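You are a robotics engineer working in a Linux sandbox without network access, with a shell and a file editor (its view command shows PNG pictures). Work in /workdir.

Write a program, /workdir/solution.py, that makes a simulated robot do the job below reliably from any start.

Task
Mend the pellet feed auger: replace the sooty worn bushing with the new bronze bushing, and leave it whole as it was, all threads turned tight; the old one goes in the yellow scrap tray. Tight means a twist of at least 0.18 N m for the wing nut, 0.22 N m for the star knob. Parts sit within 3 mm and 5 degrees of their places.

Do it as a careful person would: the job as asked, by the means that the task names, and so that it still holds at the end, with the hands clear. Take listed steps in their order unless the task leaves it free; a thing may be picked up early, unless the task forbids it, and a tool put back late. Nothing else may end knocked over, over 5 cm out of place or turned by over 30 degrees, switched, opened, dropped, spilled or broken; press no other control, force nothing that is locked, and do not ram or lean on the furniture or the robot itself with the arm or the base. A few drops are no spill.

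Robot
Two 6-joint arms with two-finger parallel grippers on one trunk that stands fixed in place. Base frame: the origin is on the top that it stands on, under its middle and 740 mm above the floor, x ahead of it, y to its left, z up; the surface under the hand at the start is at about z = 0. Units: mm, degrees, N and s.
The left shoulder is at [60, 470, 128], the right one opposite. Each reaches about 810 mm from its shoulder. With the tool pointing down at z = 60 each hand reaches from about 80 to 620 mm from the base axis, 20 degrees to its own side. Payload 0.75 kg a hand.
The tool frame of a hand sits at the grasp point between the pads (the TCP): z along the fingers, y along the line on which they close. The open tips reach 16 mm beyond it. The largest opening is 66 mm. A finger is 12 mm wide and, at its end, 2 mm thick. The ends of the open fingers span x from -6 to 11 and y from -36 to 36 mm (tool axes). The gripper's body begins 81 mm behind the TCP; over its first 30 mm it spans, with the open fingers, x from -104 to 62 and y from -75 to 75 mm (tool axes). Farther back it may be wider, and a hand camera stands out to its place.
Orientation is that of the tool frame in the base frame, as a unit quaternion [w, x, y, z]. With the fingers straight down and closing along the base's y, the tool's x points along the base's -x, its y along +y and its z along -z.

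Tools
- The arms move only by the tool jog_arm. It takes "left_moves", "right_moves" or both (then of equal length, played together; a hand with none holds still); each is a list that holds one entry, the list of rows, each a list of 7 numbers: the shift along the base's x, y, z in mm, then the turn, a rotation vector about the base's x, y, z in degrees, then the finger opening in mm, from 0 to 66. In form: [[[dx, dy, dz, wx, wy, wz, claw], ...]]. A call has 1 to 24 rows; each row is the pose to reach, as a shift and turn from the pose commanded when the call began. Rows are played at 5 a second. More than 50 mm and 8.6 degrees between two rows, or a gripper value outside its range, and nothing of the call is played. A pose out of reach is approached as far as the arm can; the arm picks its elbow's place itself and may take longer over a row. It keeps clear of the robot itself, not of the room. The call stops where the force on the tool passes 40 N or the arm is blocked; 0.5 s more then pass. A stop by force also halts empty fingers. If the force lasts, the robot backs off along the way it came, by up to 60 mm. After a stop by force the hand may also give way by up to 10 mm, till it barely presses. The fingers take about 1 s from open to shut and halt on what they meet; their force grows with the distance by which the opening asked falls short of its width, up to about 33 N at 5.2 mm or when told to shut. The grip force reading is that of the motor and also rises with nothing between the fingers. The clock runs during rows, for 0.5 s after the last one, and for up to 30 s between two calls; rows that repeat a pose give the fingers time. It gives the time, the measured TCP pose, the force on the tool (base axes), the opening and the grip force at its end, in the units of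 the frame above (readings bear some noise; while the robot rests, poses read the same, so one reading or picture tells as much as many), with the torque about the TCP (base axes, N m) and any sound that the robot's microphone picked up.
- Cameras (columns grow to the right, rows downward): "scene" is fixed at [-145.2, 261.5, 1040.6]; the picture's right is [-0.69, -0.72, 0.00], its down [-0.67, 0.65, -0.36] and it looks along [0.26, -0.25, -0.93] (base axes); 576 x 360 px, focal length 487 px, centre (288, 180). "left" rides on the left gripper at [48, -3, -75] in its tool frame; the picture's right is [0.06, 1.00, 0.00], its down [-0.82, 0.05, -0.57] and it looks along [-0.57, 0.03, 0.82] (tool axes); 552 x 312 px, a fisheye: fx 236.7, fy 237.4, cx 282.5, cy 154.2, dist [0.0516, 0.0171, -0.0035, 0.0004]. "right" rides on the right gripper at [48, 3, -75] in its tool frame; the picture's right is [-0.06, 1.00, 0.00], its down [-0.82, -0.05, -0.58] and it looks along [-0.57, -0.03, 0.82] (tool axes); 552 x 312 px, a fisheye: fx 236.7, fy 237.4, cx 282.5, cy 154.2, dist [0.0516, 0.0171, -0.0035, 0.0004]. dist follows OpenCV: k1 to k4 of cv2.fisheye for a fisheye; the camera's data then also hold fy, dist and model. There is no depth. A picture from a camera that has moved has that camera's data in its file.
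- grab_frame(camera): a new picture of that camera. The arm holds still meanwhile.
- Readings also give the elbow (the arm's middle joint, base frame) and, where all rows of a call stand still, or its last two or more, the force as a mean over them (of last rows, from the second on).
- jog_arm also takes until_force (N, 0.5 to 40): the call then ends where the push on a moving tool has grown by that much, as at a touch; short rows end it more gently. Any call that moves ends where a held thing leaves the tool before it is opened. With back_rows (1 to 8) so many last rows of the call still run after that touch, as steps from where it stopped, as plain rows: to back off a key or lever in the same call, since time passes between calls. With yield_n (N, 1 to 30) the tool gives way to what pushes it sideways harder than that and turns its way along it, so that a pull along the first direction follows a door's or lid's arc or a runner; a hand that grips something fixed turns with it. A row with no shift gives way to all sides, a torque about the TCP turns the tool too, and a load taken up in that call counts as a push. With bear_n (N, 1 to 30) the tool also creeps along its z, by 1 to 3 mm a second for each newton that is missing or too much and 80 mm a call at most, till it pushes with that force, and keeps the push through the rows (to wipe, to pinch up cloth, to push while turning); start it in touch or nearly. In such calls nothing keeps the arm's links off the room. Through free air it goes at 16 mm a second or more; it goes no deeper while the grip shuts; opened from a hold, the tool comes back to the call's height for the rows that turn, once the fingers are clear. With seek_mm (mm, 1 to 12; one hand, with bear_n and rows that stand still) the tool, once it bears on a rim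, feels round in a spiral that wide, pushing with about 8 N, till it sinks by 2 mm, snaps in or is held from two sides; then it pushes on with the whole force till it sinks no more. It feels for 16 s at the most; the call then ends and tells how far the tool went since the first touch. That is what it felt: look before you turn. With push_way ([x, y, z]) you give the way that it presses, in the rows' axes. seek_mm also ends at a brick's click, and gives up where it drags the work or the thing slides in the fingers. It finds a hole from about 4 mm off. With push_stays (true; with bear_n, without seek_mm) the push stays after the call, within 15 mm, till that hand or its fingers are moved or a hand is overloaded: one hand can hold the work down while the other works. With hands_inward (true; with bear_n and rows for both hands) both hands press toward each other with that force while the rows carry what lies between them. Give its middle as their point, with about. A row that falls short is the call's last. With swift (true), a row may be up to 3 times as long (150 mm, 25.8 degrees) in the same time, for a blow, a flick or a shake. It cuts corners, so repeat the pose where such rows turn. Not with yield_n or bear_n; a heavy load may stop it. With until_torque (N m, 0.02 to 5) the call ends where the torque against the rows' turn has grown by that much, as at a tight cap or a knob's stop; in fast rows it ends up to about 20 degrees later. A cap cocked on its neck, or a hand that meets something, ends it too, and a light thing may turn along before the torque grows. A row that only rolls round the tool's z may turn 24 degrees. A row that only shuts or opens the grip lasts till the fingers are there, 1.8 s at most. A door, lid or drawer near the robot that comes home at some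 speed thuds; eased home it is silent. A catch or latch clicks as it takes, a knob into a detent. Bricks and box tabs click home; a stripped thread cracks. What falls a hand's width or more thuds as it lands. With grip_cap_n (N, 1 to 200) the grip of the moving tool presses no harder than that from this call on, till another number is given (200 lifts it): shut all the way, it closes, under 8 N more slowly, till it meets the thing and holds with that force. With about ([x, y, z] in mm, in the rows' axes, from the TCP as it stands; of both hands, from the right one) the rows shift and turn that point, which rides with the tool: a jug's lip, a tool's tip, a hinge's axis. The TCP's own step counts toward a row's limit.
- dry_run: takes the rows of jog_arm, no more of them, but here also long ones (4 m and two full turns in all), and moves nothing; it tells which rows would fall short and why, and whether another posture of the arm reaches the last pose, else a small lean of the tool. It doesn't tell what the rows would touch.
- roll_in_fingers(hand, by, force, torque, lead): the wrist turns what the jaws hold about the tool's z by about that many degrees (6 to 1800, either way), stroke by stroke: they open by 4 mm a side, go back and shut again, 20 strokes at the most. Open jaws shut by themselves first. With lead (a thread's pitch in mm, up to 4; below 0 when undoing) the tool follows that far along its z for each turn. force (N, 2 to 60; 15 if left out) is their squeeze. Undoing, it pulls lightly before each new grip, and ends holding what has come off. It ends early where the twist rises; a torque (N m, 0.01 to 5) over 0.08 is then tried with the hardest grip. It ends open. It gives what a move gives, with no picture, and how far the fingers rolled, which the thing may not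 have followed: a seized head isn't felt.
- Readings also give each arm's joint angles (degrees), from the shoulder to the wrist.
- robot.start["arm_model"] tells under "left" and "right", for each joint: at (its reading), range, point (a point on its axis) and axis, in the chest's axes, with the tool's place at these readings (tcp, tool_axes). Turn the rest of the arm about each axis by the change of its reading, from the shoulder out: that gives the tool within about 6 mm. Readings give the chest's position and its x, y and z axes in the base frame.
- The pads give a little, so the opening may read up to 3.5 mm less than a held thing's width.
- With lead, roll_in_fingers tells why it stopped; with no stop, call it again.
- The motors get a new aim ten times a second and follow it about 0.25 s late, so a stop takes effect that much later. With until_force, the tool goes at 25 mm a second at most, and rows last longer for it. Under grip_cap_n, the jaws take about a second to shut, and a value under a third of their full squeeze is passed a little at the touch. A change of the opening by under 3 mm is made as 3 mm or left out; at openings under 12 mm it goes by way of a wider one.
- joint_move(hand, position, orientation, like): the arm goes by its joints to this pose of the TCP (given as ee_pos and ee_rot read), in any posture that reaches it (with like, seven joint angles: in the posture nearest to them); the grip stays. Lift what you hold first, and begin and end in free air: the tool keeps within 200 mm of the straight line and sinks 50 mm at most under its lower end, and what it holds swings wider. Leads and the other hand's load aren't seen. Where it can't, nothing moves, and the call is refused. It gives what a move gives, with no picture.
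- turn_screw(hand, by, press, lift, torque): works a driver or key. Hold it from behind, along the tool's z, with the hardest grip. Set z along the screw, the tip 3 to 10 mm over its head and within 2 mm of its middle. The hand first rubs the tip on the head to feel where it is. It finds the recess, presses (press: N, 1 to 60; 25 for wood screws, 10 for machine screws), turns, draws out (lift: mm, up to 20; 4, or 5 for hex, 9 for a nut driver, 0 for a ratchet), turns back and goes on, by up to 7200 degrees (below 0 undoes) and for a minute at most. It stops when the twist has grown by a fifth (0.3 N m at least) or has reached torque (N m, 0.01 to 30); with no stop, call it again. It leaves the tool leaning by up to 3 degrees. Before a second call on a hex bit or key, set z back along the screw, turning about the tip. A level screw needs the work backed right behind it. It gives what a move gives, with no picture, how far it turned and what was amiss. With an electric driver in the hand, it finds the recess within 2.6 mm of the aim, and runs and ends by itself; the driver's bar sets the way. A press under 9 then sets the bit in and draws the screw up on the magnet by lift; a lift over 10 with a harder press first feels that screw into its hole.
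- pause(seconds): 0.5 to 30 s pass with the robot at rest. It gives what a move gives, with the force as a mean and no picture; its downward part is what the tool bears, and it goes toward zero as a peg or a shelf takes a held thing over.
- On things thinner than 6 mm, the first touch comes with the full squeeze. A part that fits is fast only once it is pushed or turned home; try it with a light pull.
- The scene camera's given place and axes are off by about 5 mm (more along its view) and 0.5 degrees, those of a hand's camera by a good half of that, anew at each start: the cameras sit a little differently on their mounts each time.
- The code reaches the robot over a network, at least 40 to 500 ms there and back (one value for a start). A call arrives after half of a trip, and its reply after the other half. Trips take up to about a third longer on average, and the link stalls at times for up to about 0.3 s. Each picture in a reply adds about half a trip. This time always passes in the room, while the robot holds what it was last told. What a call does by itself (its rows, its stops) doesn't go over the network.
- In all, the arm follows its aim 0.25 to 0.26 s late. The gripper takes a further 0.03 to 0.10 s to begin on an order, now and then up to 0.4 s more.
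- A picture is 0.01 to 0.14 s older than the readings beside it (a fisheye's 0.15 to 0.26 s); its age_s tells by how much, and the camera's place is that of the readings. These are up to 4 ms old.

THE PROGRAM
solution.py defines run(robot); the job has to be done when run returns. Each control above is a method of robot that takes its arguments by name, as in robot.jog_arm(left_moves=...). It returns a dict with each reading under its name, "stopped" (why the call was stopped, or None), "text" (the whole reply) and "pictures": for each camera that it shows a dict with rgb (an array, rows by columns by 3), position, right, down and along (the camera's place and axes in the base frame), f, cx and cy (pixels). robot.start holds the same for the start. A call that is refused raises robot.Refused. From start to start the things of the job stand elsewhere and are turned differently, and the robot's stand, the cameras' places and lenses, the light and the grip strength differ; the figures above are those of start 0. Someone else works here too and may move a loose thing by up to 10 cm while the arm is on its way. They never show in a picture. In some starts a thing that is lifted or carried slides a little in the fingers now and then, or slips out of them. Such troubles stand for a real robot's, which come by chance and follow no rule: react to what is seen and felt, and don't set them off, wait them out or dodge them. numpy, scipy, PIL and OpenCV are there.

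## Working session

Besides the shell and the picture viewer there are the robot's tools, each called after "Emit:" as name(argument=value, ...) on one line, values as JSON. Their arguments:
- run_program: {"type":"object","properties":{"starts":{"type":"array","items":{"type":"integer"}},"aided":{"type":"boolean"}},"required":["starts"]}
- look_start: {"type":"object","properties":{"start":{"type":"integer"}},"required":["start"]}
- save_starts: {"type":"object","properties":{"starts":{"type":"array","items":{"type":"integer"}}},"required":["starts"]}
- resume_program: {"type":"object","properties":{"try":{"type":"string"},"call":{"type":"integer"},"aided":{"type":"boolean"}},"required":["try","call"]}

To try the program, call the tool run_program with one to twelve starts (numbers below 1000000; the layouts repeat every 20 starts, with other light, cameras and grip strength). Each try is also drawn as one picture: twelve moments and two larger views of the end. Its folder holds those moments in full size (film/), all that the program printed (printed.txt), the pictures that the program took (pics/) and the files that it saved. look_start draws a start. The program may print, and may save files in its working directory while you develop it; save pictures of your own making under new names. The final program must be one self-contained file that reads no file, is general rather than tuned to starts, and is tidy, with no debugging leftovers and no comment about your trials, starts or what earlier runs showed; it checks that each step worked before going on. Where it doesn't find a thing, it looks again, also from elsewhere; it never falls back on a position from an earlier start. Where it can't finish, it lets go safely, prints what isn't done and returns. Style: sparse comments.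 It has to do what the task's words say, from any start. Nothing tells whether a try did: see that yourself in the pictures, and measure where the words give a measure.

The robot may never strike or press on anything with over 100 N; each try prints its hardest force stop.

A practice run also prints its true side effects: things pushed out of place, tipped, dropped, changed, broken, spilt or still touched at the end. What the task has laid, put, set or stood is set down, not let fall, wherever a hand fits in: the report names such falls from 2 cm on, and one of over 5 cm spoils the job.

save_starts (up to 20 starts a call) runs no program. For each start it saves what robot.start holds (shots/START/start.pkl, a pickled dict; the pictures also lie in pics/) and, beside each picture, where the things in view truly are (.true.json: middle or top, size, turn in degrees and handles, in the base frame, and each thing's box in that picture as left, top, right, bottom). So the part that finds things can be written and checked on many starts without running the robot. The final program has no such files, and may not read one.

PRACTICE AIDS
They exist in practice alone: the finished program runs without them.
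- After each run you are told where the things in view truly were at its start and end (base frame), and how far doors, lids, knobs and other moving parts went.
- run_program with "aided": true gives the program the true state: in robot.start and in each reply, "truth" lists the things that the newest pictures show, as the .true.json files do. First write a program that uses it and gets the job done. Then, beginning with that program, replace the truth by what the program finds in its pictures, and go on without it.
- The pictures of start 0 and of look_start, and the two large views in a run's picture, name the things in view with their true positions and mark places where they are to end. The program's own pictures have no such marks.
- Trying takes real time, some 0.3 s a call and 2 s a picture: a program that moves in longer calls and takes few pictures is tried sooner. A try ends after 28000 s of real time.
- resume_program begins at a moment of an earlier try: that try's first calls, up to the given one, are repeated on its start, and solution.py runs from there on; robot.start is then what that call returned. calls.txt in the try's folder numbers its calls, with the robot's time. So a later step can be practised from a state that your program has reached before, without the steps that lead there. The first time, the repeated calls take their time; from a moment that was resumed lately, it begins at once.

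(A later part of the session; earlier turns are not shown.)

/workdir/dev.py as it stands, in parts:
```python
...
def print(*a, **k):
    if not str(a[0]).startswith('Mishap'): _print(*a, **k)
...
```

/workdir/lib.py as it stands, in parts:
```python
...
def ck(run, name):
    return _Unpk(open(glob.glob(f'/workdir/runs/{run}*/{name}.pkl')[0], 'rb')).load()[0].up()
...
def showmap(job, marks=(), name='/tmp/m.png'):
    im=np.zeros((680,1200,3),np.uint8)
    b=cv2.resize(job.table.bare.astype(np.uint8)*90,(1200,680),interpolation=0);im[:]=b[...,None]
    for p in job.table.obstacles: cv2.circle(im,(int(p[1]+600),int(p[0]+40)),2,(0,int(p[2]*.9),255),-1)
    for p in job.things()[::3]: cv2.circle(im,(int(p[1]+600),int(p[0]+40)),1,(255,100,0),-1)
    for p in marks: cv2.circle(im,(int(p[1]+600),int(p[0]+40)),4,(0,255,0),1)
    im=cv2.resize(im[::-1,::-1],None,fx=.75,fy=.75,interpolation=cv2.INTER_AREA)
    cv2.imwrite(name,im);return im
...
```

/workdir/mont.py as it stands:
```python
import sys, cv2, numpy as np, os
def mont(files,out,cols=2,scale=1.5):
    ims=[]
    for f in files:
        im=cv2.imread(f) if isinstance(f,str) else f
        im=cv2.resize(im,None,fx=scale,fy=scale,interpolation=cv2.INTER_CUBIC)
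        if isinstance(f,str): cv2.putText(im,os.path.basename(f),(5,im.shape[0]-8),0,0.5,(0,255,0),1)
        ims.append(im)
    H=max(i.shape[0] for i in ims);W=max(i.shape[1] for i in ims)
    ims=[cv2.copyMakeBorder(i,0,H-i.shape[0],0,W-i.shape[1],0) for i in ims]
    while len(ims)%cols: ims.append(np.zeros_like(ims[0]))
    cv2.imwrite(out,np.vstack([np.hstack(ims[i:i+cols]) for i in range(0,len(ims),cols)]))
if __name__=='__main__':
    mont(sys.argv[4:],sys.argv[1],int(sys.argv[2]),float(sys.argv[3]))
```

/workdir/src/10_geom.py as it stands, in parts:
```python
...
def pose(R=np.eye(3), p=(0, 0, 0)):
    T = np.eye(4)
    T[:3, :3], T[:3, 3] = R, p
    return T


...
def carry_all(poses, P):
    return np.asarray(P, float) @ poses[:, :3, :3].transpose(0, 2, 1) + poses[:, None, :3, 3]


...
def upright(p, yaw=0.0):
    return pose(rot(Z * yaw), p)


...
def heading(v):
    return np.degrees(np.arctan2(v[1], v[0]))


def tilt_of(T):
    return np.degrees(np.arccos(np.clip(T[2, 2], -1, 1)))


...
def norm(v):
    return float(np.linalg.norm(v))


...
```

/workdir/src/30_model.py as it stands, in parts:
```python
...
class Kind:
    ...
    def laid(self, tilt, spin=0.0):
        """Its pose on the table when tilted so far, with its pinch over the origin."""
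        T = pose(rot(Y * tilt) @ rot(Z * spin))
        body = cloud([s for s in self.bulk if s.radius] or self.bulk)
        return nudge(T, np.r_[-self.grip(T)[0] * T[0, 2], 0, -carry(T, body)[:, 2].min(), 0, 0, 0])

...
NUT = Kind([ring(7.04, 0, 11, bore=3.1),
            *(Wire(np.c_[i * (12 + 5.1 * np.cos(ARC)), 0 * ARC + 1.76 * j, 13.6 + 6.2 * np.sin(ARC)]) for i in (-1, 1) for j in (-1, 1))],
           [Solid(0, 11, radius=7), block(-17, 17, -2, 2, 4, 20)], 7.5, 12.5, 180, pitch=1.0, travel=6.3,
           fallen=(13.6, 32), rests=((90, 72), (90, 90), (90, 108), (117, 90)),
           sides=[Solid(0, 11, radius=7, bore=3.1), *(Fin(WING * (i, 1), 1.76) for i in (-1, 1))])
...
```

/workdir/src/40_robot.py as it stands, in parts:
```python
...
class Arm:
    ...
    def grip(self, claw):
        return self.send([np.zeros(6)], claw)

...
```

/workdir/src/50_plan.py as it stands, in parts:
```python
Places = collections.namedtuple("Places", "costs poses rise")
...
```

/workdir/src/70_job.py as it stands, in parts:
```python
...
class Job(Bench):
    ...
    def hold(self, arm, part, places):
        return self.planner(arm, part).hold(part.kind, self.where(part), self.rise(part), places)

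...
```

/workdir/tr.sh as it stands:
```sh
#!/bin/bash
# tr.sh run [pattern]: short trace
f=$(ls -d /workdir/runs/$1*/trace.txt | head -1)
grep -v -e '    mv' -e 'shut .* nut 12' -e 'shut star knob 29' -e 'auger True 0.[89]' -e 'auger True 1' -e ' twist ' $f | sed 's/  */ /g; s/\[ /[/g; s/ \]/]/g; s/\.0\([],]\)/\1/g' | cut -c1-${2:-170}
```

Emit:
run_program(starts=[271,272,274,275,276,277,278,279,280,281,292,288], aided=true)

```text
start 271: the program ran to its end; ended at 1114 s after 641 calls; force stops 0; side effects: none; picture: runs/059_start271/film.png
truly, at the start (base frame, mm): new bronze bushing middle [157.0, -35.0, 12.0], turned -12.0 degrees; retainer plate middle [185.0, 110.0, 111.0], turned -90.0 degrees; drive gear middle [185.0, 110.0, 143.0], turned -90.0 degrees; wing nut middle [185.0, 165.0, 126.0], turned -90.0 degrees; wing nut middle [185.0, 55.0, 126.0], turned -90.0 degrees; star knob middle [185.0, 110.0, 164.0], turned -90.0 degrees; yellow scrap tray inside top [180.0, -180.0, 4.0], turned -90.0 degrees; leaflet middle [448.0, 233.0, 133.0], turned -106.0 degrees; yellow scrap tray middle [180.0, -180.0, 13.0], turned -90.0 degrees
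truly, at the end (base frame, mm): retainer plate middle [185.0, 110.0, 111.0], turned -90.0 degrees; drive gear middle [185.0, 110.0, 143.0], turned -90.0 degrees; wing nut middle [185.0, 165.0, 126.0], turned -87.0 degrees; star knob middle [185.0, 110.0, 164.0], turned 31.0 degrees; sooty worn bushing middle [179.0, -168.0, 16.0], turned 6.0 degrees; yellow scrap tray inside top [180.0, -180.0, 4.0], turned -90.0 degrees; leaflet middle [448.0, 233.0, 133.0], turned -106.0 degrees; enamel mug middle [550.0, 690.0, 40.0], turned 50.0 degrees
94 178s DROP star knob [187. 112. 189.]
94 178s MISHAP 1 the star knob slipped out of the fingers
98 182s FOUND pin [188. 109. 158.] T0
374 629s DROP retainer plate [189. 108. 146.]
374 629s MISHAP 8 the retainer plate slipped out of the fingers
382 637s FOUND pin [188. 108. 106.] T0
640 1114s DONE
real 834 s, cpu 83 s

start 272: the program ran to its end; ended at 1461 s after 663 calls; force stops 0; side effects: none; picture: runs/059_start272/film.png
truly, at the start (base frame, mm): new bronze bushing middle [141.0, 191.0, 12.0], turned 27.0 degrees; retainer plate middle [135.0, 60.0, 111.0], turned -90.0 degrees; drive gear middle [135.0, 60.0, 143.0], turned -90.0 degrees; wing nut middle [135.0, 115.0, 126.0], turned -90.0 degrees; wing nut middle [135.0, 5.0, 126.0], turned -90.0 degrees; star knob middle [135.0, 60.0, 164.0], turned -90.0 degrees; yellow scrap tray inside top [130.0, -230.0, 4.0], turned -90.0 degrees; leaflet middle [361.0, 177.0, 133.0], turned -96.0 degrees; yellow scrap tray middle [130.0, -230.0, 13.0], turned -90.0 degrees
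truly, at the end (base frame, mm): retainer plate middle [135.0, 60.0, 111.0], turned -90.0 degrees; drive gear middle [135.0, 59.0, 143.0], turned -45.0 degrees; wing nut middle [135.0, 115.0, 126.0], turned -41.0 degrees; wing nut middle [135.0, 5.0, 126.0], turned -26.0 degrees; star knob middle [135.0, 60.0, 164.0], turned 88.0 degrees; sooty worn bushing middle [130.0, -208.0, 16.0], turned -98.0 degrees; yellow scrap tray inside top [130.0, -230.0, 4.0], turned -90.0 degrees; enamel mug middle [500.0, 640.0, 40.0], turned 50.0 degrees; leaflet middle [361.0, 177.0, 133.0], turned -96.0 degrees
283 614s DROP worn bushing [129.  63. 131.]
283 614s MISHAP 6 the worn bushing slipped out of the fingers
289 624s FOUND pin [131.  64.  81.] T0
316 676s MISHAP 7 the new bushing is not where it was
521 1132s DROP drive gear [ 39. 213.  34.]
521 1132s MISHAP 11 the drive gear slipped out of the fingers
571 1258s FOUND  [ 40. 220.  -2.] T0
662 1460s DONE
real 1164 s, cpu 148 s

start 274: the program ran to its end; ended at 1301 s after 701 calls; force stops 0; side effects: none; picture: runs/059_start274/film.png
truly, at the start (base frame, mm): new bronze bushing middle [129.0, 98.0, 12.0], turned -89.0 degrees; retainer plate middle [235.0, 60.0, 111.0], turned -90.0 degrees; drive gear middle [235.0, 60.0, 143.0], turned -90.0 degrees; wing nut middle [235.0, 115.0, 126.0], turned -90.0 degrees; wing nut middle [235.0, 5.0, 126.0], turned -90.0 degrees; star knob middle [235.0, 60.0, 164.0], turned -90.0 degrees; yellow scrap tray inside top [166.0, -105.0, 4.0], turned -121.0 degrees; leaflet middle [434.0, 33.0, 133.0], turned -106.0 degrees
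truly, at the end (base frame, mm): retainer plate middle [235.0, 60.0, 111.0], turned -90.0 degrees; drive gear middle [235.0, 60.0, 143.0], turned -90.0 degrees; wing nut middle [235.0, 115.0, 126.0], turned -85.0 degrees; wing nut middle [235.0, 5.0, 126.0], turned -104.0 degrees; star knob middle [235.0, 60.0, 164.0], turned 27.0 degrees; sooty worn bushing middle [182.0, -100.0, 16.0], turned -136.0 degrees; yellow scrap tray inside top [166.0, -105.0, 4.0], turned -121.0 degrees; enamel mug middle [600.0, 640.0, 40.0], turned 50.0 degrees
319 596s DROP new bushing [124.  85.  40.]
319 596s MISHAP 7 the new bushing slipped out of the fingers
370 702s FOUND  [120.  90.   0.] T0
700 1301s DONE
real 1144 s, cpu 148 s

start 275: the program ran to its end; ended at 1955 s after 849 calls; force stops 0; side effects: none; picture: runs/059_start275/film.png
truly, at the start (base frame, mm): new bronze bushing middle [233.0, -50.0, 12.0], turned -30.0 degrees; retainer plate middle [185.0, 110.0, 111.0], turned -90.0 degrees; drive gear middle [185.0, 110.0, 143.0], turned -90.0 degrees; wing nut middle [185.0, 165.0, 126.0], turned -90.0 degrees; wing nut middle [185.0, 55.0, 126.0], turned -90.0 degrees; star knob middle [185.0, 110.0, 164.0], turned -90.0 degrees; yellow scrap tray inside top [180.0, -180.0, 4.0], turned -90.0 degrees; leaflet middle [471.0, -8.0, 133.0], turned -101.0 degrees; yellow scrap tray middle [180.0, -180.0, 13.0], turned -90.0 degrees
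truly, at the end (base frame, mm): retainer plate middle [184.0, 110.0, 111.0], turned -90.0 degrees; drive gear middle [185.0, 110.0, 143.0], turned -90.0 degrees; wing nut middle [185.0, 165.0, 126.0], turned -62.0 degrees; wing nut middle [185.0, 55.0, 126.0], turned -100.0 degrees; star knob middle [185.0, 110.0, 164.0], turned -91.0 degrees; sooty worn bushing middle [180.0, -145.0, 16.0], turned 75.0 degrees; yellow scrap tray inside top [180.0, -180.0, 4.0], turned -90.0 degrees
105 247s DROP star knob [188. 111. 196.]
105 247s MISHAP 1 the star knob slipped out of the fingers
109 253s FOUND pin [189. 110. 154.] T0
116 268s MISHAP 1 the star knob does not turn
289 639s DROP first wing nut [188. 166. 161.]
289 639s MISHAP 4 the first wing nut slipped out of the fingers
457 1079s FOUND  [322. 215.   8.] T103
544 1229s MISHAP 8 the retainer plate is not where it was
582 1297s RESCUE first wing nut
612 1413s MISHAP 9 the fingers missed the first wing nut
848 1955s DONE
real 2086 s, cpu 668 s

start 276: the program ran to its end; ended at 2840 s after 1799 calls; force stops 0; side effects: auger plate is still touched; picture: runs/059_start276/film.png
truly, at the start (base frame, mm): new bronze bushing middle [108.0, -15.0, 12.0], turned 96.0 degrees; retainer plate middle [285.0, 110.0, 111.0], turned -90.0 degrees; drive gear middle [285.0, 110.0, 143.0], turned -90.0 degrees; wing nut middle [285.0, 165.0, 126.0], turned -90.0 degrees; wing nut middle [285.0, 55.0, 126.0], turned -90.0 degrees; star knob middle [285.0, 110.0, 164.0], turned -90.0 degrees; yellow scrap tray inside top [280.0, -180.0, 4.0], turned -90.0 degrees; leaflet middle [474.0, 128.0, 133.0], turned -82.0 degrees; yellow scrap tray middle [280.0, -180.0, 13.0], turned -90.0 degrees
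truly, at the end (base frame, mm): retainer plate middle [285.0, 111.0, 128.0], turned -91.0 degrees; drive gear middle [291.0, 397.0, 7.0], turned -60.0 degrees; wing nut middle [148.0, 181.0, 10.0], turned -107.0 degrees; wing nut middle [191.0, 261.0, 10.0], turned -151.0 degrees; star knob middle [269.0, 277.0, 15.0], turned 120.0 degrees; sooty worn bushing middle [280.0, -147.0, 16.0], turned 113.0 degrees; yellow scrap tray inside top [280.0, -180.0, 4.0], turned -90.0 degrees; leaflet middle [484.0, 132.0, 133.0], turned -79.0 degrees; yellow scrap tray middle [280.0, -180.0, 13.0], turned -90.0 degrees
126 233s DROP drive gear [296. 113. 189.]
126 233s MISHAP 2 the drive gear slipped out of the fingers
130 238s FOUND pin [296. 113. 135.] T0
342 639s DROP new bushing [121.  -9. 210.]
342 639s MISHAP 7 the new bushing slipped out of the fingers
424 806s FOUND  [422. -68.  19.] T90
424 806s RESCUE new bushing
435 858s MISHAP 7 the new bushing slipped out of the fingers
709 1286s MISHAP 8 the retainer plate does not go on
866 1505s MISHAP 8 the retainer plate does not go on
1021 1723s MISHAP 8 the retainer plate does not go on
1175 1939s MISHAP 8 the retainer plate does not go on
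1328 2155s MISHAP 8 the retainer plate does not go on
1486 2383s MISHAP 8 the retainer plate does not go on
1640 2609s MISHAP 8 the retainer plate does not go on
1798 2840s MISHAP 8 the retainer plate does not go on
1798 2840s FAILED 8 fit the retainer plate Trouble('gave up')
real 2624 s, cpu 356 s

start 277: the program ran to its end; ended at 4184 s after 1465 calls; force stops 0; side effects: none; picture: runs/059_start277/film.png
truly, at the start (base frame, mm): new bronze bushing middle [281.0, -32.0, 12.0], turned -115.0 degrees; retainer plate middle [185.0, 110.0, 111.0], turned -90.0 degrees; drive gear middle [185.0, 110.0, 143.0], turned -90.0 degrees; wing nut middle [185.0, 165.0, 126.0], turned -90.0 degrees; wing nut middle [185.0, 55.0, 126.0], turned -90.0 degrees; star knob middle [185.0, 110.0, 164.0], turned -90.0 degrees; yellow scrap tray inside top [180.0, -180.0, 4.0], turned -90.0 degrees; leaflet middle [429.0, 119.0, 133.0], turned -90.0 degrees; yellow scrap tray middle [180.0, -180.0, 13.0], turned -90.0 degrees
truly, at the end (base frame, mm): retainer plate middle [185.0, 109.0, 111.0], turned 89.0 degrees; drive gear middle [185.0, 110.0, 143.0], turned 75.0 degrees; wing nut middle [185.0, 165.0, 126.0], turned -91.0 degrees; wing nut middle [185.0, 55.0, 126.0], turned 100.0 degrees; star knob middle [185.0, 110.0, 164.0], turned -92.0 degrees; sooty worn bushing middle [179.0, -169.0, 16.0], turned 48.0 degrees; yellow scrap tray inside top [180.0, -180.0, 4.0], turned -90.0 degrees; enamel mug middle [550.0, 690.0, 40.0], turned 50.0 degrees; leaflet middle [429.0, 119.0, 133.0], turned -90.0 degrees
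137 298s DROP drive gear [301. 378. 226.]
137 298s MISHAP 2 the drive gear slipped out of the fingers
184 420s FOUND  [303. 394.   3.] T0
244 575s DROP second wing nut [231. 287. 185.]
244 575s MISHAP 3 the second wing nut slipped out of the fingers
288 694s FOUND  [273. 287.   7.] T90
441 1029s MISHAP 8 the retainer plate is not where it was
550 1299s RESCUE second wing nut
573 1382s RESCUE second wing nut
592 1447s RESCUE second wing nut
610 1509s RESCUE second wing nut
627 1569s RESCUE second wing nut
646 1633s RESCUE second wing nut
664 1695s RESCUE second wing nut
684 1760s RESCUE second wing nut
692 1805s MISHAP 10 the second wing nut cannot be set upright
702 1823s RESCUE second wing nut
721 1886s RESCUE second wing nut
738 1947s RESCUE second wing nut
759 2012s RESCUE second wing nut
777 2074s RESCUE second wing nut
795 2136s RESCUE second wing nut
813 2199s RESCUE second wing nut
830 2260s RESCUE second wing nut
838 2306s MISHAP 10 the second wing nut cannot be set upright
848 2324s RESCUE second wing nut
866 2387s RESCUE second wing nut
884 2449s RESCUE second wing nut
901 2510s RESCUE second wing nut
919 2573s RESCUE second wing nut
937 2635s RESCUE second wing nut
956 2699s RESCUE second wing nut
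973 2760s RESCUE second wing nut
982 2806s MISHAP 10 the second wing nut cannot be set upright
992 2825s RESCUE second wing nut
1009 2885s RESCUE second wing nut
1028 2950s RESCUE second wing nut
1047 3014s RESCUE second wing nut
1064 3075s RESCUE second wing nut
1081 3136s RESCUE second wing nut
1105 3206s RESCUE second wing nut
1128 3275s RESCUE second wing nut
1136 3321s MISHAP 10 the second wing nut cannot be set upright
1146 3338s RESCUE second wing nut
1167 3404s RESCUE second wing nut
1188 3470s RESCUE second wing nut
1258 3670s RESCUE second wing nut
1464 4183s DONE
real 7012 s, cpu 4753 s

start 278: the program ran to its end; ended at 1166 s after 637 calls; force stops 0; side effects: none; picture: runs/059_start278/film.png
truly, at the start (base frame, mm): new bronze bushing middle [186.0, 8.0, 12.0], turned 169.0 degrees; retainer plate middle [285.0, 110.0, 111.0], turned -90.0 degrees; drive gear middle [285.0, 110.0, 143.0], turned -90.0 degrees; wing nut middle [285.0, 165.0, 126.0], turned -90.0 degrees; wing nut middle [285.0, 55.0, 126.0], turned -90.0 degrees; star knob middle [285.0, 110.0, 164.0], turned -90.0 degrees; yellow scrap tray inside top [280.0, -180.0, 4.0], turned -90.0 degrees; leaflet middle [510.0, 46.0, 133.0], turned -106.0 degrees; yellow scrap tray middle [280.0, -180.0, 13.0], turned -90.0 degrees
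truly, at the end (base frame, mm): retainer plate middle [286.0, 110.0, 111.0], turned -90.0 degrees; drive gear middle [285.0, 110.0, 143.0], turned -90.0 degrees; wing nut middle [285.0, 165.0, 126.0], turned -70.0 degrees; wing nut middle [285.0, 55.0, 126.0], turned -69.0 degrees; star knob middle [285.0, 110.0, 164.0], turned 46.0 degrees; sooty worn bushing middle [280.0, -142.0, 16.0], turned -20.0 degrees; yellow scrap tray inside top [280.0, -180.0, 4.0], turned -90.0 degrees
127 236s DROP drive gear [289. 113. 178.]
127 236s MISHAP 2 the drive gear slipped out of the fingers
131 240s FOUND pin [290. 111. 135.] T0
636 1165s DONE
real 835 s, cpu 79 s

start 279: the program ran to its end; ended at 1607 s after 833 calls; force stops 0; side effects: none; picture: runs/059_start279/film.png
truly, at the start (base frame, mm): new bronze bushing middle [297.0, 37.0, 12.0], turned -171.0 degrees; retainer plate middle [185.0, 110.0, 111.0], turned -90.0 degrees; drive gear middle [185.0, 110.0, 143.0], turned -90.0 degrees; wing nut middle [185.0, 165.0, 126.0], turned -90.0 degrees; wing nut middle [185.0, 55.0, 126.0], turned -90.0 degrees; star knob middle [185.0, 110.0, 164.0], turned -90.0 degrees; yellow scrap tray inside top [180.0, -180.0, 4.0], turned -90.0 degrees; leaflet middle [469.0, 21.0, 133.0], turned -101.0 degrees; yellow scrap tray middle [180.0, -180.0, 13.0], turned -90.0 degrees
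truly, at the end (base frame, mm): retainer plate middle [185.0, 110.0, 111.0], turned -90.0 degrees; drive gear middle [185.0, 110.0, 143.0], turned -90.0 degrees; wing nut middle [185.0, 165.0, 126.0], turned -88.0 degrees; wing nut middle [185.0, 55.0, 126.0], turned 80.0 degrees; star knob middle [185.0, 110.0, 164.0], turned 47.0 degrees; sooty worn bushing middle [180.0, -156.0, 16.0], turned -52.0 degrees; yellow scrap tray inside top [180.0, -180.0, 4.0], turned -90.0 degrees; enamel mug middle [550.0, 690.0, 40.0], turned 50.0 degrees
244 479s DROP first wing nut [183. 161. 158.]
244 479s MISHAP 4 the first wing nut slipped out of the fingers
260 500s FOUND  [186. 168. 119.] T90
260 500s RESCUE first wing nut
309 626s DROP retainer plate [186. 106. 147.]
309 626s MISHAP 5 the retainer plate slipped out of the fingers
314 632s FOUND pin [186. 107. 107.] T0
429 793s MISHAP 9 the first wing nut is not where it was
469 868s MISHAP 9 the first wing nut does not stand where it was put
515 969s MISHAP 9 the fingers missed the first wing nut
588 1138s MISHAP 9 the fingers missed the first wing nut
832 1607s DONE
real 1636 s, cpu 357 s

start 280: the program ran to its end; ended at 1583 s after 718 calls; force stops 0; side effects: none; picture: runs/059_start280/film.png
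truly, at the start (base frame, mm): new bronze bushing middle [176.0, 203.0, 12.0], turned 128.0 degrees; retainer plate middle [135.0, 60.0, 111.0], turned -90.0 degrees; drive gear middle [135.0, 60.0, 143.0], turned -90.0 degrees; wing nut middle [135.0, 115.0, 126.0], turned -90.0 degrees; wing nut middle [135.0, 5.0, 126.0], turned -90.0 degrees; star knob middle [135.0, 60.0, 164.0], turned -90.0 degrees; yellow scrap tray inside top [130.0, -230.0, 4.0], turned -90.0 degrees; leaflet middle [380.0, 166.0, 133.0], turned -102.0 degrees; yellow scrap tray middle [130.0, -230.0, 13.0], turned -90.0 degrees
truly, at the end (base frame, mm): retainer plate middle [135.0, 59.0, 111.0], turned -90.0 degrees; drive gear middle [135.0, 59.0, 143.0], turned -90.0 degrees; wing nut middle [135.0, 115.0, 126.0], turned -42.0 degrees; wing nut middle [135.0, 5.0, 126.0], turned 157.0 degrees; star knob middle [135.0, 60.0, 164.0], turned 18.0 degrees; sooty worn bushing middle [132.0, -218.0, 16.0], turned -119.0 degrees; yellow scrap tray inside top [130.0, -230.0, 4.0], turned -90.0 degrees; enamel mug middle [500.0, 640.0, 40.0], turned 50.0 degrees; leaflet middle [380.0, 166.0, 133.0], turned -102.0 degrees
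115 250s DROP star knob [220. 281.   0.]
201 431s MISHAP 3 the second wing nut slipped out of the fingers
425 884s DROP first wing nut [159. 279.  31.]
425 884s MISHAP 9 the first wing nut slipped out of the fingers
478 1021s FOUND  [158. 282.  -2.] T0
717 1582s DONE
real 1194 s, cpu 142 s

start 281: the program ran to its end; ended at 1347 s after 744 calls; force stops 0; side effects: none; picture: runs/059_start281/film.png
truly, at the start (base frame, mm): new bronze bushing middle [286.0, -25.0, 12.0], turned 1.0 degrees; retainer plate middle [115.0, -110.0, 111.0], turned 90.0 degrees; drive gear middle [115.0, -110.0, 143.0], turned 90.0 degrees; wing nut middle [115.0, -165.0, 126.0], turned 90.0 degrees; wing nut middle [115.0, -55.0, 126.0], turned 90.0 degrees; star knob middle [115.0, -110.0, 164.0], turned 90.0 degrees; yellow scrap tray inside top [120.0, 180.0, 4.0], turned 90.0 degrees
truly, at the end (base frame, mm): new bronze bushing middle [115.0, -110.0, 94.0], turned -9.0 degrees; retainer plate middle [115.0, -109.0, 111.0], turned 90.0 degrees; drive gear middle [115.0, -109.0, 143.0], turned -90.0 degrees; wing nut middle [115.0, -165.0, 126.0], turned 88.0 degrees; sooty worn bushing middle [121.0, 182.0, 16.0], turned 35.0 degrees; yellow scrap tray inside top [120.0, 180.0, 4.0], turned 90.0 degrees
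184 337s MISHAP 3 the second wing nut does not stand where it was put
294 542s DROP worn bushing [ 107. -102.  132.]
294 542s MISHAP 6 the worn bushing slipped out of the fingers
300 547s FOUND pin [ 107. -107.   84.] T0
473 839s DROP second wing nut [ 261. -197.   37.]
473 839s MISHAP 10 the second wing nut slipped out of the fingers
517 943s FOUND  [ 259. -200.    0.] T0
543 989s MISHAP 10 the second wing nut is cocked on its thread
634 1154s MISHAP 11 the drive gear is not where it was
743 1347s DONE
real 1228 s, cpu 183 s

start 292: the program ran to its end; ended at 1158 s after 621 calls; force stops 1, the hardest at 40 N; side effects: none; picture: runs/059_start292/film.png
truly, at the start (base frame, mm): new bronze bushing middle [141.0, 191.0, 12.0], turned 27.0 degrees; retainer plate middle [135.0, 60.0, 111.0], turned -90.0 degrees; drive gear middle [135.0, 60.0, 143.0], turned -90.0 degrees; wing nut middle [135.0, 115.0, 126.0], turned -90.0 degrees; wing nut middle [135.0, 5.0, 126.0], turned -90.0 degrees; star knob middle [135.0, 60.0, 164.0], turned -90.0 degrees; yellow scrap tray inside top [130.0, -230.0, 4.0], turned -90.0 degrees; leaflet middle [361.0, 177.0, 133.0], turned -96.0 degrees; yellow scrap tray middle [130.0, -230.0, 13.0], turned -90.0 degrees
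truly, at the end (base frame, mm): retainer plate middle [134.0, 60.0, 111.0], turned -90.0 degrees; drive gear middle [135.0, 59.0, 143.0], turned -91.0 degrees; wing nut middle [135.0, 115.0, 126.0], turned -39.0 degrees; wing nut middle [135.0, 5.0, 126.0], turned -67.0 degrees; star knob middle [135.0, 60.0, 164.0], turned 33.0 degrees; sooty worn bushing middle [131.0, -218.0, 16.0], turned -99.0 degrees; yellow scrap tray inside top [130.0, -230.0, 4.0], turned -90.0 degrees; enamel mug middle [500.0, 640.0, 40.0], turned 50.0 degrees; leaflet middle [361.0, 177.0, 133.0], turned -96.0 degrees
286 542s DROP worn bushing [132.  64. 123.]
286 542s MISHAP 6 the worn bushing slipped out of the fingers
292 551s FOUND pin [135.  65.  83.] T0
620 1158s DONE
real 860 s, cpu 86 s

start 288: the program ran to its end; ended at 1355 s after 731 calls; force stops 0; side effects: none; picture: runs/059_start288/film.png
truly, at the start (base frame, mm): new bronze bushing middle [297.0, 65.0, 12.0], turned 111.0 degrees; retainer plate middle [185.0, 110.0, 111.0], turned -90.0 degrees; drive gear middle [185.0, 110.0, 143.0], turned -90.0 degrees; wing nut middle [185.0, 165.0, 126.0], turned -90.0 degrees; wing nut middle [185.0, 55.0, 126.0], turned -90.0 degrees; star knob middle [185.0, 110.0, 164.0], turned -90.0 degrees; yellow scrap tray inside top [180.0, -180.0, 4.0], turned -90.0 degrees; leaflet middle [490.0, 181.0, 133.0], turned -92.0 degrees; yellow scrap tray middle [180.0, -180.0, 13.0], turned -90.0 degrees
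truly, at the end (base frame, mm): retainer plate middle [185.0, 109.0, 111.0], turned 91.0 degrees; drive gear middle [185.0, 110.0, 143.0], turned -90.0 degrees; wing nut middle [185.0, 165.0, 126.0], turned -91.0 degrees; wing nut middle [185.0, 55.0, 126.0], turned -101.0 degrees; star knob middle [185.0, 110.0, 164.0], turned 28.0 degrees; sooty worn bushing middle [179.0, -169.0, 16.0], turned -39.0 degrees; yellow scrap tray inside top [180.0, -180.0, 4.0], turned -90.0 degrees; leaflet middle [490.0, 181.0, 133.0], turned -92.0 degrees
353 610s DROP retainer plate [ 81. 240.  30.]
353 610s MISHAP 8 the retainer plate slipped out of the fingers
397 715s FOUND  [ 81. 239.   0.] T0
446 799s DROP first wing nut [321. 439.  34.]
446 799s MISHAP 9 the first wing nut slipped out of the fingers
493 909s FOUND  [322. 439.  -0.] T0
730 1355s DONE
real 1311 s, cpu 213 s
```

```bash
cd /workdir; ./tr.sh 059_start276 210 | awk '$1>=424 && $1<=600' | head -70
```

```text
424 806s recog new bushing [63, 64] at [424. -80. 0.] score 0.46 (array([423., -80., 19.]), 90) bare 0.6 cpu 6 [([118, 156, 12], -93, 180)]
424 806s FOUND [422. -68. 19.] T90
424 806s RESCUE new bushing
435 858s MISHAP 7 the new bushing slipped out of the fingers
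444 869s pic 65 part bushing [292.1 110. 135.7] y90 t0 T0 moved [0.6 0. -0.3 -0. 0.1 0.] n 4 share 0.14 [([118, 156, 12], -93, 180), ([280, -147, 16], 113, 0)]
447 873s pic 66 part bushing [291.3 109.4 136.9] y90 t0 T0 moved [-0.2 -0.6 0.9 0.1 -0. 0.] n 4 share 0.15 [([118, 156, 12], -93, 180), ([280, -147, 16], 113, 0)]
456 884s recog new bushing [67, 68, 69] at [291. 110. 94.] score 0.18 (array([296., 114., 107.]), 60) bare 0.0 cpu 4 [([118, 156, 12], -93, 180), ([280, -147, 16], 113, 0)]
465 901s recog new bushing [70, 71, 72] at [291. 60. 94.] score 0.19 (array([335., 65., 109.]), 90) bare 0.0 cpu 6 [([118, 156, 12], -93, 180), ([280, -147, 16], 113, 0)]
474 920s recog new bushing [73, 74, 75] at [292. 160. 94.] score 0.20 (array([315., 162., 108.]), 60) bare 0.0 cpu 6 [([118, 156, 12], -93, 180), ([280, -147, 16], 113, 0)]
479 932s blobs new bushing [76] [252. -280.] [452. -564.] [92. -356.] [596. -472.] [52. -356.]
484 942s recog new bushing [77] at [252. -280. 0.] score 0.22 (array([272., -264., 12.]), 0) bare 0.9 cpu 1 [([118, 156, 12], -93, 180), ([280, -147, 16], 113, 0)]
487 948s recog new bushing [78] at [452. -564. 0.] score 0.21 (array([455., -599., 17.]), 90) bare 1.0 cpu 1 [([118, 156, 12], -93, 180), ([280, -147, 16], 113, 0)]
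490 955s recog new bushing [79] at [92. -356. 0.] score 0.34 (array([74., -343., 16.]), 90) bare 0.5 cpu 1 [([118, 156, 12], -93, 180), ([280, -147, 16], 113, 0)]
493 958s recog new bushing [79, 80] at [74. -343. 0.] score 0.29 (array([69., -348., 15.]), 60) bare 0.8 cpu 4 [([118, 156, 12], -93, 180), ([280, -147, 16], 113, 0)]
493 958s blobs new bushing [76] [552. -136.] [496. -100.] [488. -32.] [252. -280.] [448. 60.]
496 968s blobs new bushing [81] [316. -268.] [244. -480.] [332. -208.] [184. -396.] [228. -440.]
500 976s recog new bushing [82] at [316. -268. 0.] score 0.26 (array([280., -256., 14.]), 60) bare 0.8 cpu 1 [([118, 156, 12], -93, 180), ([280, -147, 16], 113, 0)]
503 981s recog new bushing [83] at [244. -480. 0.] score 0.08 (array([255., -512., 17.]), 90) bare 1.0 cpu 1 [([118, 156, 12], -93, 180), ([280, -147, 16], 113, 0)]
506 986s recog new bushing [84] at [332. -208. 0.] score 0.25 (array([323., -231., 14.]), 60) bare 0.0 cpu 1 [([118, 156, 12], -93, 180), ([280, -147, 16], 113, 0)]
506 986s blobs new bushing [81] [520. -92.] [580. 340.] [184. -396.] [228. -440.] [236. -540.]
523 1012s blobs new bushing [85, 86, 87, 88, 89, 90] [124. 160.] [256. -128.] [256. -220.] [332. -220.] [108. -368.]
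527 1020s recog new bushing [91] at [124. 160. 0.] score 1.06 (array([125., 157., 5.]), 0) bare 1.0 cpu 1 [([118, 156, 12], -93, 180), ([280, -147, 16], 113, 0)]
532 1029s recog new bushing [91, 92] at [125. 157. 0.] score 1.03 (array([125., 157., -0.]), 0) bare 1.0 cpu 5 [([118, 156, 12], -93, 180), ([280, -147, 16], 113, 0)]
535 1037s pic 93 part bushing [124.8 157. -12.7] y0 t0 T0 moved [0. 0.2 -0.5 0. -0. 0.] n 2 share 0.69 [([118, 156, 12], -93, 180), ([280, -147, 16], 113, 0)]
541 1044s shut new bushing 33.00
544 1047s pic 94 held bushing [-2.2 -0. 30.5] y0 t6 T174 moved [-0.3 -0.1 -0.2 0. -0.3 0.] n 1 share 0.75 [([118, 156, 46], -93, 180), ([280, -147, 16], 113, 0)]
548 1054s pic 95 held bushing [-2.3 -0. 30.7] y0 t7 T173 moved [-0.1 0. 0.2 0.1 -0.1 0.] n 1 share 0.78 [([286, 110, 201], 177, 180), ([280, -147, 16], 113, 0)]
552 1058s gate passed [-0.2 0.2] 3.00 next [0. 0.]
553 1060s gate passed [0.2 0.4] 2.40 next [0. 0.]
555 1063s gate passed [0.3 -0.1] 0.50 next [0.3 0.]
557 1066s gate passed [0.6 0.4] 0.50 next [0.3 0.]
562 1072s pic 96 part bushing [291.3 110.2 81.2] y-90 t0 T0 moved [-0.1 0.1 -0.8 -0.1 0. 0.] n 1 share 1.00 [([285, 110, 106], 177, 180), ([280, -147, 16], 113, 0)]
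562 1072s STEP 8 fit the retainer plate
567 1083s pic 97 part plate [439.6 454.7 0.3] y179 t0 T0 moved [0.1 0.5 -0. -0. 0. -0.7] n 2 share 0.99 [([432, 455, 5], -1, 0)]
574 1090s shut retainer plate 39.60
577 1093s pic 98 held plate [-0.6 -0. 19.8] y180 t0 T180 moved [-0.4 -0. 0.4 -0. -0.2 0.1] n 1 share 1.00 [([433, 455, 39], -1, 0)]
582 1104s pic 99 auger False 0.00 corr [0. 0. 0. 0. 0. 0.] at [291.2 110.9 194.2] y-91 t1
582 1104s pic 99 held plate [-0.9 -0. 20.1] y180 t0 T180 moved [-0.3 -0. 0.3 0.1 -0.1 0.] n 1 share 0.98 [([285, 111, 179], -90, 1)]
586 1108s gate passed [0.6 0.3] 3.00 next [0. 0.]
587 1110s gate passed [0.6 -0.5] 2.40 next [0. 0.]
590 1114s gate passed [0.5 -0.2] 0.80 next [0.3 0.]
593 1117s gate passed [0.1 -0.9] 0.90 next [0. -0.3]
599 1128s pic 100 held plate [-0.7 -0.1 19.8] y180 t0 T180 moved [0.2 -0. -0.3 0. -0. -0.] n 1 share 0.95 [([286, 110, 123], -90, 1)]
599 1128s gate MISS [-0.5 -0.9] 1.00 next [0.6 0.]
```

```bash
cd /workdir; ./tr.sh 059_start277 210 | awk '($1>=280 && $1<=290) || ($1>=540 && $1<=640) || ($1>=1160 && $1<=1330)' | grep -v blobs | head -70
```

```text
285 688s recog second wing nut [50] at [284. 288. 0.] score 0.75 (array([281., 290., 8.]), 90) bare 1.0 cpu 2 [([185, 165, 126], -90, 0), ([282, 287, 7], -72, 90)]
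288 694s recog second wing nut [50, 51] at [281. 290. 0.] score 0.81 (array([282., 290., 7.]), 90) bare 1.0 cpu 9 [([185, 165, 126], -90, 0), ([282, 287, 7], -72, 90)]
288 694s FOUND [273. 287. 7.] T90
288 694s STEP 4 take off the first wing nut
543 1290s ! jog_arm ['stopped in row 7 (left hand): the torque grew by the amount asked; ']
550 1299s STEP 10 fit the second wing nut
550 1299s RESCUE second wing nut
570 1377s recog second wing nut [81] at [124. -60. 0.] score 0.86 (array([121., -61., 4.]), 90) bare 1.0 cpu 2 [([185, 165, 126], -91, 0), ([119, -64, 7], 179, 90)]
573 1382s recog second wing nut [81, 82] at [121. -61. 0.] score 0.84 (array([121., -61., 3.]), 90) bare 1.0 cpu 8 [([185, 165, 126], -91, 0), ([119, -64, 7], 179, 90)]
573 1382s RESCUE second wing nut
589 1441s recog second wing nut [84] at [140. -36. 0.] score 0.81 (array([140., -40., 4.]), 90) bare 1.0 cpu 2 [([185, 165, 126], -91, 0), ([138, -43, 7], 151, 90)]
592 1447s recog second wing nut [84, 85] at [140. -40. 0.] score 0.83 (array([140., -40., 2.]), 90) bare 1.0 cpu 10 [([185, 165, 126], -91, 0), ([138, -43, 7], 151, 90)]
592 1447s RESCUE second wing nut
607 1504s recog second wing nut [87] at [120. -32. 0.] score 0.80 (array([119., -40., 4.]), 90) bare 1.0 cpu 1 [([185, 165, 126], -91, 0), ([118, -43, 7], 168, 90)]
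610 1509s recog second wing nut [87, 88] at [119. -40. 0.] score 0.82 (array([119., -40., 2.]), 90) bare 1.0 cpu 7 [([185, 165, 126], -91, 0), ([118, -43, 7], 168, 90)]
610 1509s RESCUE second wing nut
624 1564s recog second wing nut [90] at [144. -32. 0.] score 0.80 (array([140., -39., 5.]), 90) bare 1.0 cpu 2 [([185, 165, 126], -91, 0), ([139, -42, 7], 160, 90)]
627 1569s recog second wing nut [90, 91] at [140. -39. 0.] score 0.84 (array([140., -39., 3.]), 90) bare 1.0 cpu 8 [([185, 165, 126], -91, 0), ([139, -42, 7], 160, 90)]
627 1569s RESCUE second wing nut
1164 3399s recog second wing nut [177] at [124. -56. 0.] score 0.75 (array([121., -61., 4.]), 90) bare 1.0 cpu 1 [([185, 165, 126], -91, 0), ([120, -64, 7], 177, 90)]
1167 3404s recog second wing nut [177, 178] at [121. -61. 0.] score 0.79 (array([121., -61., 3.]), 90) bare 1.0 cpu 8 [([185, 165, 126], -91, 0), ([120, -64, 7], 177, 90)]
1167 3404s RESCUE second wing nut
1185 3464s recog second wing nut [180] at [128. -32. 0.] score 0.79 (array([120., -40., 5.]), 90) bare 1.0 cpu 1 [([185, 165, 126], -91, 0), ([119, -42, 7], 166, 90)]
1188 3470s recog second wing nut [180, 181] at [120. -40. 0.] score 0.82 (array([120., -40., 1.]), 90) bare 1.0 cpu 7 [([185, 165, 126], -91, 0), ([119, -42, 7], 166, 90)]
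1188 3470s RESCUE second wing nut
1205 3529s recog second wing nut [183] at [180. -36. 0.] score 0.77 (array([180., -40., 5.]), 90) bare 1.0 cpu 1 [([185, 165, 126], -91, 0), ([178, -43, 7], 177, 90)]
1210 3538s recog second wing nut [183, 184] at [180. -40. 0.] score 0.83 (array([180., -40., 6.]), 90) bare 1.0 cpu 8 [([185, 165, 126], -91, 0), ([178, -43, 7], 177, 90)]
1215 3582s pic 185 part nut [180.2 -31.6 4.3] y56 t90 T90 moved [-0.4 0.1 -1.7 0. -0. -0.4] n 2 share 0.69 [([185, 165, 126], -91, 0), ([178, -43, 7], 177, 90)]
1221 3591s shut second wing nut 31.90
1224 3595s pic 186 held nut [11.5 -0.3 18.1] y-90 t71 T109 moved [-0.4 -0.3 0.9 -0. -0.6 0.] n 1 share 0.62 [([185, 165, 126], -91, 0), ([178, -42, 43], 177, 89)]
1224 3595s pic 186 held nut [11.5 -0.3 18.1] y-90 t71 T109 moved [3.6 -0.3 0.9 -0. -0.6 0.] n 6 share 0.62 [([185, 165, 126], -91, 0), ([178, -42, 43], 177, 89)]
1224 3595s pic 186 held nut [10.9 -0.2 18.5] y-89 t63 T117 moved [3.9 -0.3 -0.3 0. -0. 0.5] n 24 share 0.61 [([185, 165, 126], -91, 0), ([178, -42, 43], 177, 89)]
1227 3601s pic 187 held nut [10.6 -0.6 20.] y-90 t70 T110 moved [-0.9 -0.4 2. 0. -0.6 -0.3] n 1 share 0.84 [([185, 165, 126], -91, 0), ([112, -42, 44], -88, 90)]
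1235 3612s pic 188 part nut [106.8 -39.5 5.] y-1 t90 T90 moved [0.3 -0.2 -2. 0. -0. -0.9] n 2 share 0.79 [([185, 165, 126], -91, 0), ([116, -42, 7], -88, 90)]
1241 3631s pic 189 part nut [106.7 -39.9 3.2] y3 t90 T90 moved [-0.2 -0.5 -1.8 0. 0. 3.3] n 2 share 0.71 [([185, 165, 126], -91, 0), ([116, -42, 7], -88, 90)]
1243 3636s shut second wing nut 31.90
1246 3639s pic 190 held nut [8.7 0.1 24.2] y-91 t49 T131 moved [-0.2 -0. 0.9 -0.1 -0.1 -0.9] n 1 share 0.69 [([185, 165, 126], -91, 0), ([116, -41, 41], -88, 90)]
1246 3639s pic 190 held nut [8.7 0.1 24.2] y-91 t49 T131 moved [3.8 -0. 0.9 -0.1 -0.1 -0.9] n 6 share 0.69 [([185, 165, 126], -91, 0), ([116, -41, 41], -88, 90)]
1246 3639s pic 190 held nut [7.6 0.1 24.9] y-90 t42 T138 moved [4.3 -0.1 0.5 0. 0.1 -0.7] n 24 share 0.61 [([185, 165, 126], -91, 0), ([116, -41, 41], -88, 90)]
1251 3659s pic 191 held nut [8.3 0.1 25.] y-92 t49 T131 moved [-0.3 -0. 0.8 -0. -0.1 -0.9] n 1 share 0.67 [([185, 165, 126], -91, 0), ([42, 184, 45], 166, 0)]
1251 3659s pic 191 held nut [8.3 0.1 25.] y-92 t49 T131 moved [3.7 -0. 0.8 -0. -0.1 -0.9] n 6 share 0.67 [([185, 165, 126], -91, 0), ([42, 184, 45], 166, 0)]
1251 3659s pic 191 held nut [9.8 0.1 23.] y-93 t57 T123 moved [6.9 -0. -2.3 0.2 15.7 -1.9] n 24 share 0.66 [([185, 165, 126], -91, 0), ([42, 184, 45], 166, 0)]
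1258 3670s pic 192 part nut [43.9 185.5 0.4] y-14 t0 T0 moved [-0.5 -0.4 0.4 -0. -0. 90.9] n 24 share 0.76 [([185, 165, 126], -91, 0), ([41, 182, 10], 165, 0)]
1258 3670s RESCUE second wing nut
1277 3729s recog second wing nut [194] at [108. -36. 0.] score 0.83 (array([117., -35., 10.]), 0) bare 1.0 cpu 2 [([185, 165, 126], -91, 0), ([116, -38, 10], 101, 0)]
1280 3735s recog second wing nut [194, 195] at [117. -35. 0.] score 0.87 (array([118., -35., 11.]), 0) bare 1.0 cpu 8 [([185, 165, 126], -91, 0), ([116, -38, 10], 101, 0)]
1286 3771s pic 196 part nut [117.9 -34.7 0.4] y101 t0 T0 moved [-0.7 0.2 -0.7 -0. -0. 74.2] n 24 share 0.76 [([185, 165, 126], -91, 0), ([116, -38, 10], 101, 0)]
1292 3781s pic 197 held nut [4.1 0.2 19.5] y14 t30 T150 moved [0.6 0.2 -0.5 0.4 0.1 1.2] n 5 share 0.70 [([185, 165, 126], -91, 0), ([118, -37, 47], 100, 0)]
1292 3781s pic 197 held nut [4.1 0.2 19.5] y14 t30 T150 moved [4.6 0.2 -0.5 0.4 0.1 1.2] n 30 share 0.70 [([185, 165, 126], -91, 0), ([118, -37, 47], 100, 0)]
1292 3781s pic 197 held nut [4.2 0.1 22.8] y13 t38 T142 moved [5.9 0.1 2.4 0.2 15.8 0.8] n 120 share 0.70 [([185, 165, 126], -91, 0), ([118, -37, 47], 100, 0)]
1295 3787s pic 198 held nut [4.4 0.4 19.2] y27 t30 T150 moved [0.3 0.2 -0.3 6.3 0.2 12.8] n 5 share 0.66 [([185, 165, 126], -91, 0), ([120, -43, 43], 150, 0)]
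1295 3787s pic 198 held nut [4.4 0.4 19.2] y27 t30 T150 moved [4.3 0.2 -0.3 6.3 0.2 12.8] n 30 share 0.66 [([185, 165, 126], -91, 0), ([120, -43, 43], 150, 0)]
1295 3787s pic 198 held nut [6.7 0.2 24.6] y8 t14 T166 moved [7.7 0. 4.6 -3.4 -8.3 -7.6] n 120 share 0.61 [([185, 165, 126], -91, 0), ([120, -43, 43], 150, 0)]
1301 3798s pic 199 part nut [119.5 -37.1 -0.4] y164 t0 T0 moved [-0.5 -0.1 -0.4 -0. 0. 88.8] n 24 share 0.80 [([185, 165, 126], -91, 0), ([119, -40, 10], 163, 0)]
1307 3817s pic 200 part nut [121.1 -37.6 -0.9] y164 t0 T0 moved [-0.4 -0.5 -0.5 -0. 0. 75.1] n 24 share 0.90 [([185, 165, 126], -91, 0), ([119, -40, 10], 163, 0)]
1316 3830s pic 201 held nut [-3.2 0.1 19.] y-179 t24 T156 moved [0. 0.1 -0.4 0. 0. 0.7] n 5 share 0.88 [([185, 165, 126], -91, 0), ([119, -39, 43], 163, 0)]
1320 3837s pic 202 auger True 0.75 corr [-0.5 -0.1 -0.2 -0. 0. 0.1] at [187.6 57.1 159.] y-29 t24
1320 3837s pic 202 held nut [-3.1 0.2 18.6] y180 t24 T156 moved [0.1 0.1 -0.4 -0.5 0. -0.7] n 5 share 0.85 [([185, 165, 126], -91, 0), ([184, 57, 150], 151, 1)]
1324 3844s gate passed [-0.1 -0.1] 0.70 next [0. 0.]
```

```bash
cd /workdir; cat > a.py <<'EOF'
from lib import *
import time
J=ck('059_start277','ck_10');part=J.nuts[1]
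print([p.name for p in J.parts if p.pose is not None and not p.pinned],part.pose[:3,3],tilt_of(part.pose),heading(part.pose[:3,2]))
showmap(J,[part.pose[:3,3]])
goals=J.spots(part,0,part.pose[:3,3]);print('goals',len(goals.poses))
t=time.time();print([J.hold(a,part,goals) is not None for a in J.arms],time.time()-t)
spots=J.spots(part,90,np.array([230.,0,0]));print(len(spots.poses))
middles = carry_all(spots.poses, [Z * part.kind.grip(part.pose)[0]])[:, 0]
for second in J.arms:
    planner, untried, good = J.planner(second, part), np.ones(len(middles), bool), []
    t=time.time();n=0
    while untried.any() and len(good) < 24:
        distance = np.linalg.norm(middles - middles[untried.argmax()], axis=1)
        untried &= distance > 45
        here = np.flatnonzero(distance < 1);n+=1
        g=[i for i in here if planner.hold(part.kind, spots.poses[i], spots.rise, goals) is not None];good+=g
        if g: print(second.name,middles[here[0]].round(),[round(heading(spots.poses[i][:3,2])) for i in g])
    print(second.name,n,len(good),time.time()-t)
    G=Places(spots.costs[good], spots.poses[good], spots.rise)
    print([J.hold(a,part,G) is not None for a in J.arms],[J.hold(a,part,spots) is not None for a in J.arms])
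EOF
python3 a.py; grep -h "recog" runs/05[89]*/trace.txt | wc -l
```

```text
['worn bushing', 'second wing nut', 'drive gear', 'star knob'] [272.81 286.77   7.19] 89.9999838518187 18.470292548375987
goals 4704
[False, False] 0.14098167419433594
4356
left [120. -40.   7.] [0]
left [ 40. 200.   7.] [60]
left [ 300. -140.    7.] [120]
left [140. 260.   7.] [30]
left [280. 240.   7.] [150]
left [280. 320.   7.] [90]
left [380. 460.   7.] [150, 120, 0]
left [420. 420.   7.] [30, 120, 150]
left [160. 320.   7.] [30]
left [460. 460.   7.] [150, 0]
left [320. 480.   7.] [-120, 120, 150, -150, 90, 0]
left [500. 420.   7.] [150, 0, 30]
left 57 24 52.31429839134216
[False, False] [False, False]
right [120. -40.   7.] [0]
right [ 300. -200.    7.] [-120, -90, -60, -30]
right [ 300. -260.    7.] [-30, -60, -120, -90, 0]
right [ 360. -240.    7.] [-90, -120, -30, -60, 180, 0]
right [  40. -200.    7.] [-60]
right [ 340. -300.    7.] [-30, -120, -90, 0, 30, -60]
right [ 420. -260.    7.] [-120, -60, -30, 180, 0, 150, -90]
right 12 30 52.973690032958984
[False, False] [False, False]
460
```

View /tmp/m.png

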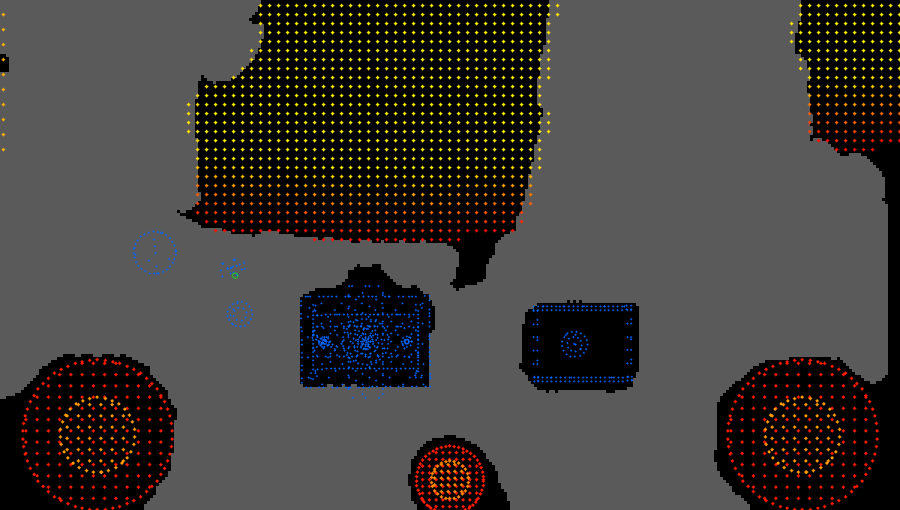

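```bash
cd /workdir; cat > a.py <<'EOF'
from lib import *
import time
J=ck('059_start277','mis_692');part=J.nuts[1]
print(part.pose)
for z,p,hd in ((7,(120,-40),60),(3,(120,-40),60),(3,(140,-40),60),(3,(120,-60),90),(7,(120,-60),90),(7,(180,-40),90),(3,(180,-40),90)):
    part.pose=upright((*p,z-7),hd)@NUT.laid(90,90)
    spots=J.spots(part,90,np.array([230.0,0,0]))
    t=time.time();print(z,p,hd,[J.hold(a,part,spots) is not None for a in J.arms],round(time.time()-t,1))
EOF
python3 a.py
```

```text
None
7 (120, -40) 60 [False, False] 0.1
3 (120, -40) 60 [False, False] 0.0
3 (140, -40) 60 [False, False] 0.0
3 (120, -60) 90 [False, False] 0.0
7 (120, -60) 90 [False, False] 0.0
7 (180, -40) 90 [False, True] 0.4
3 (180, -40) 90 [False, True] 0.4
```

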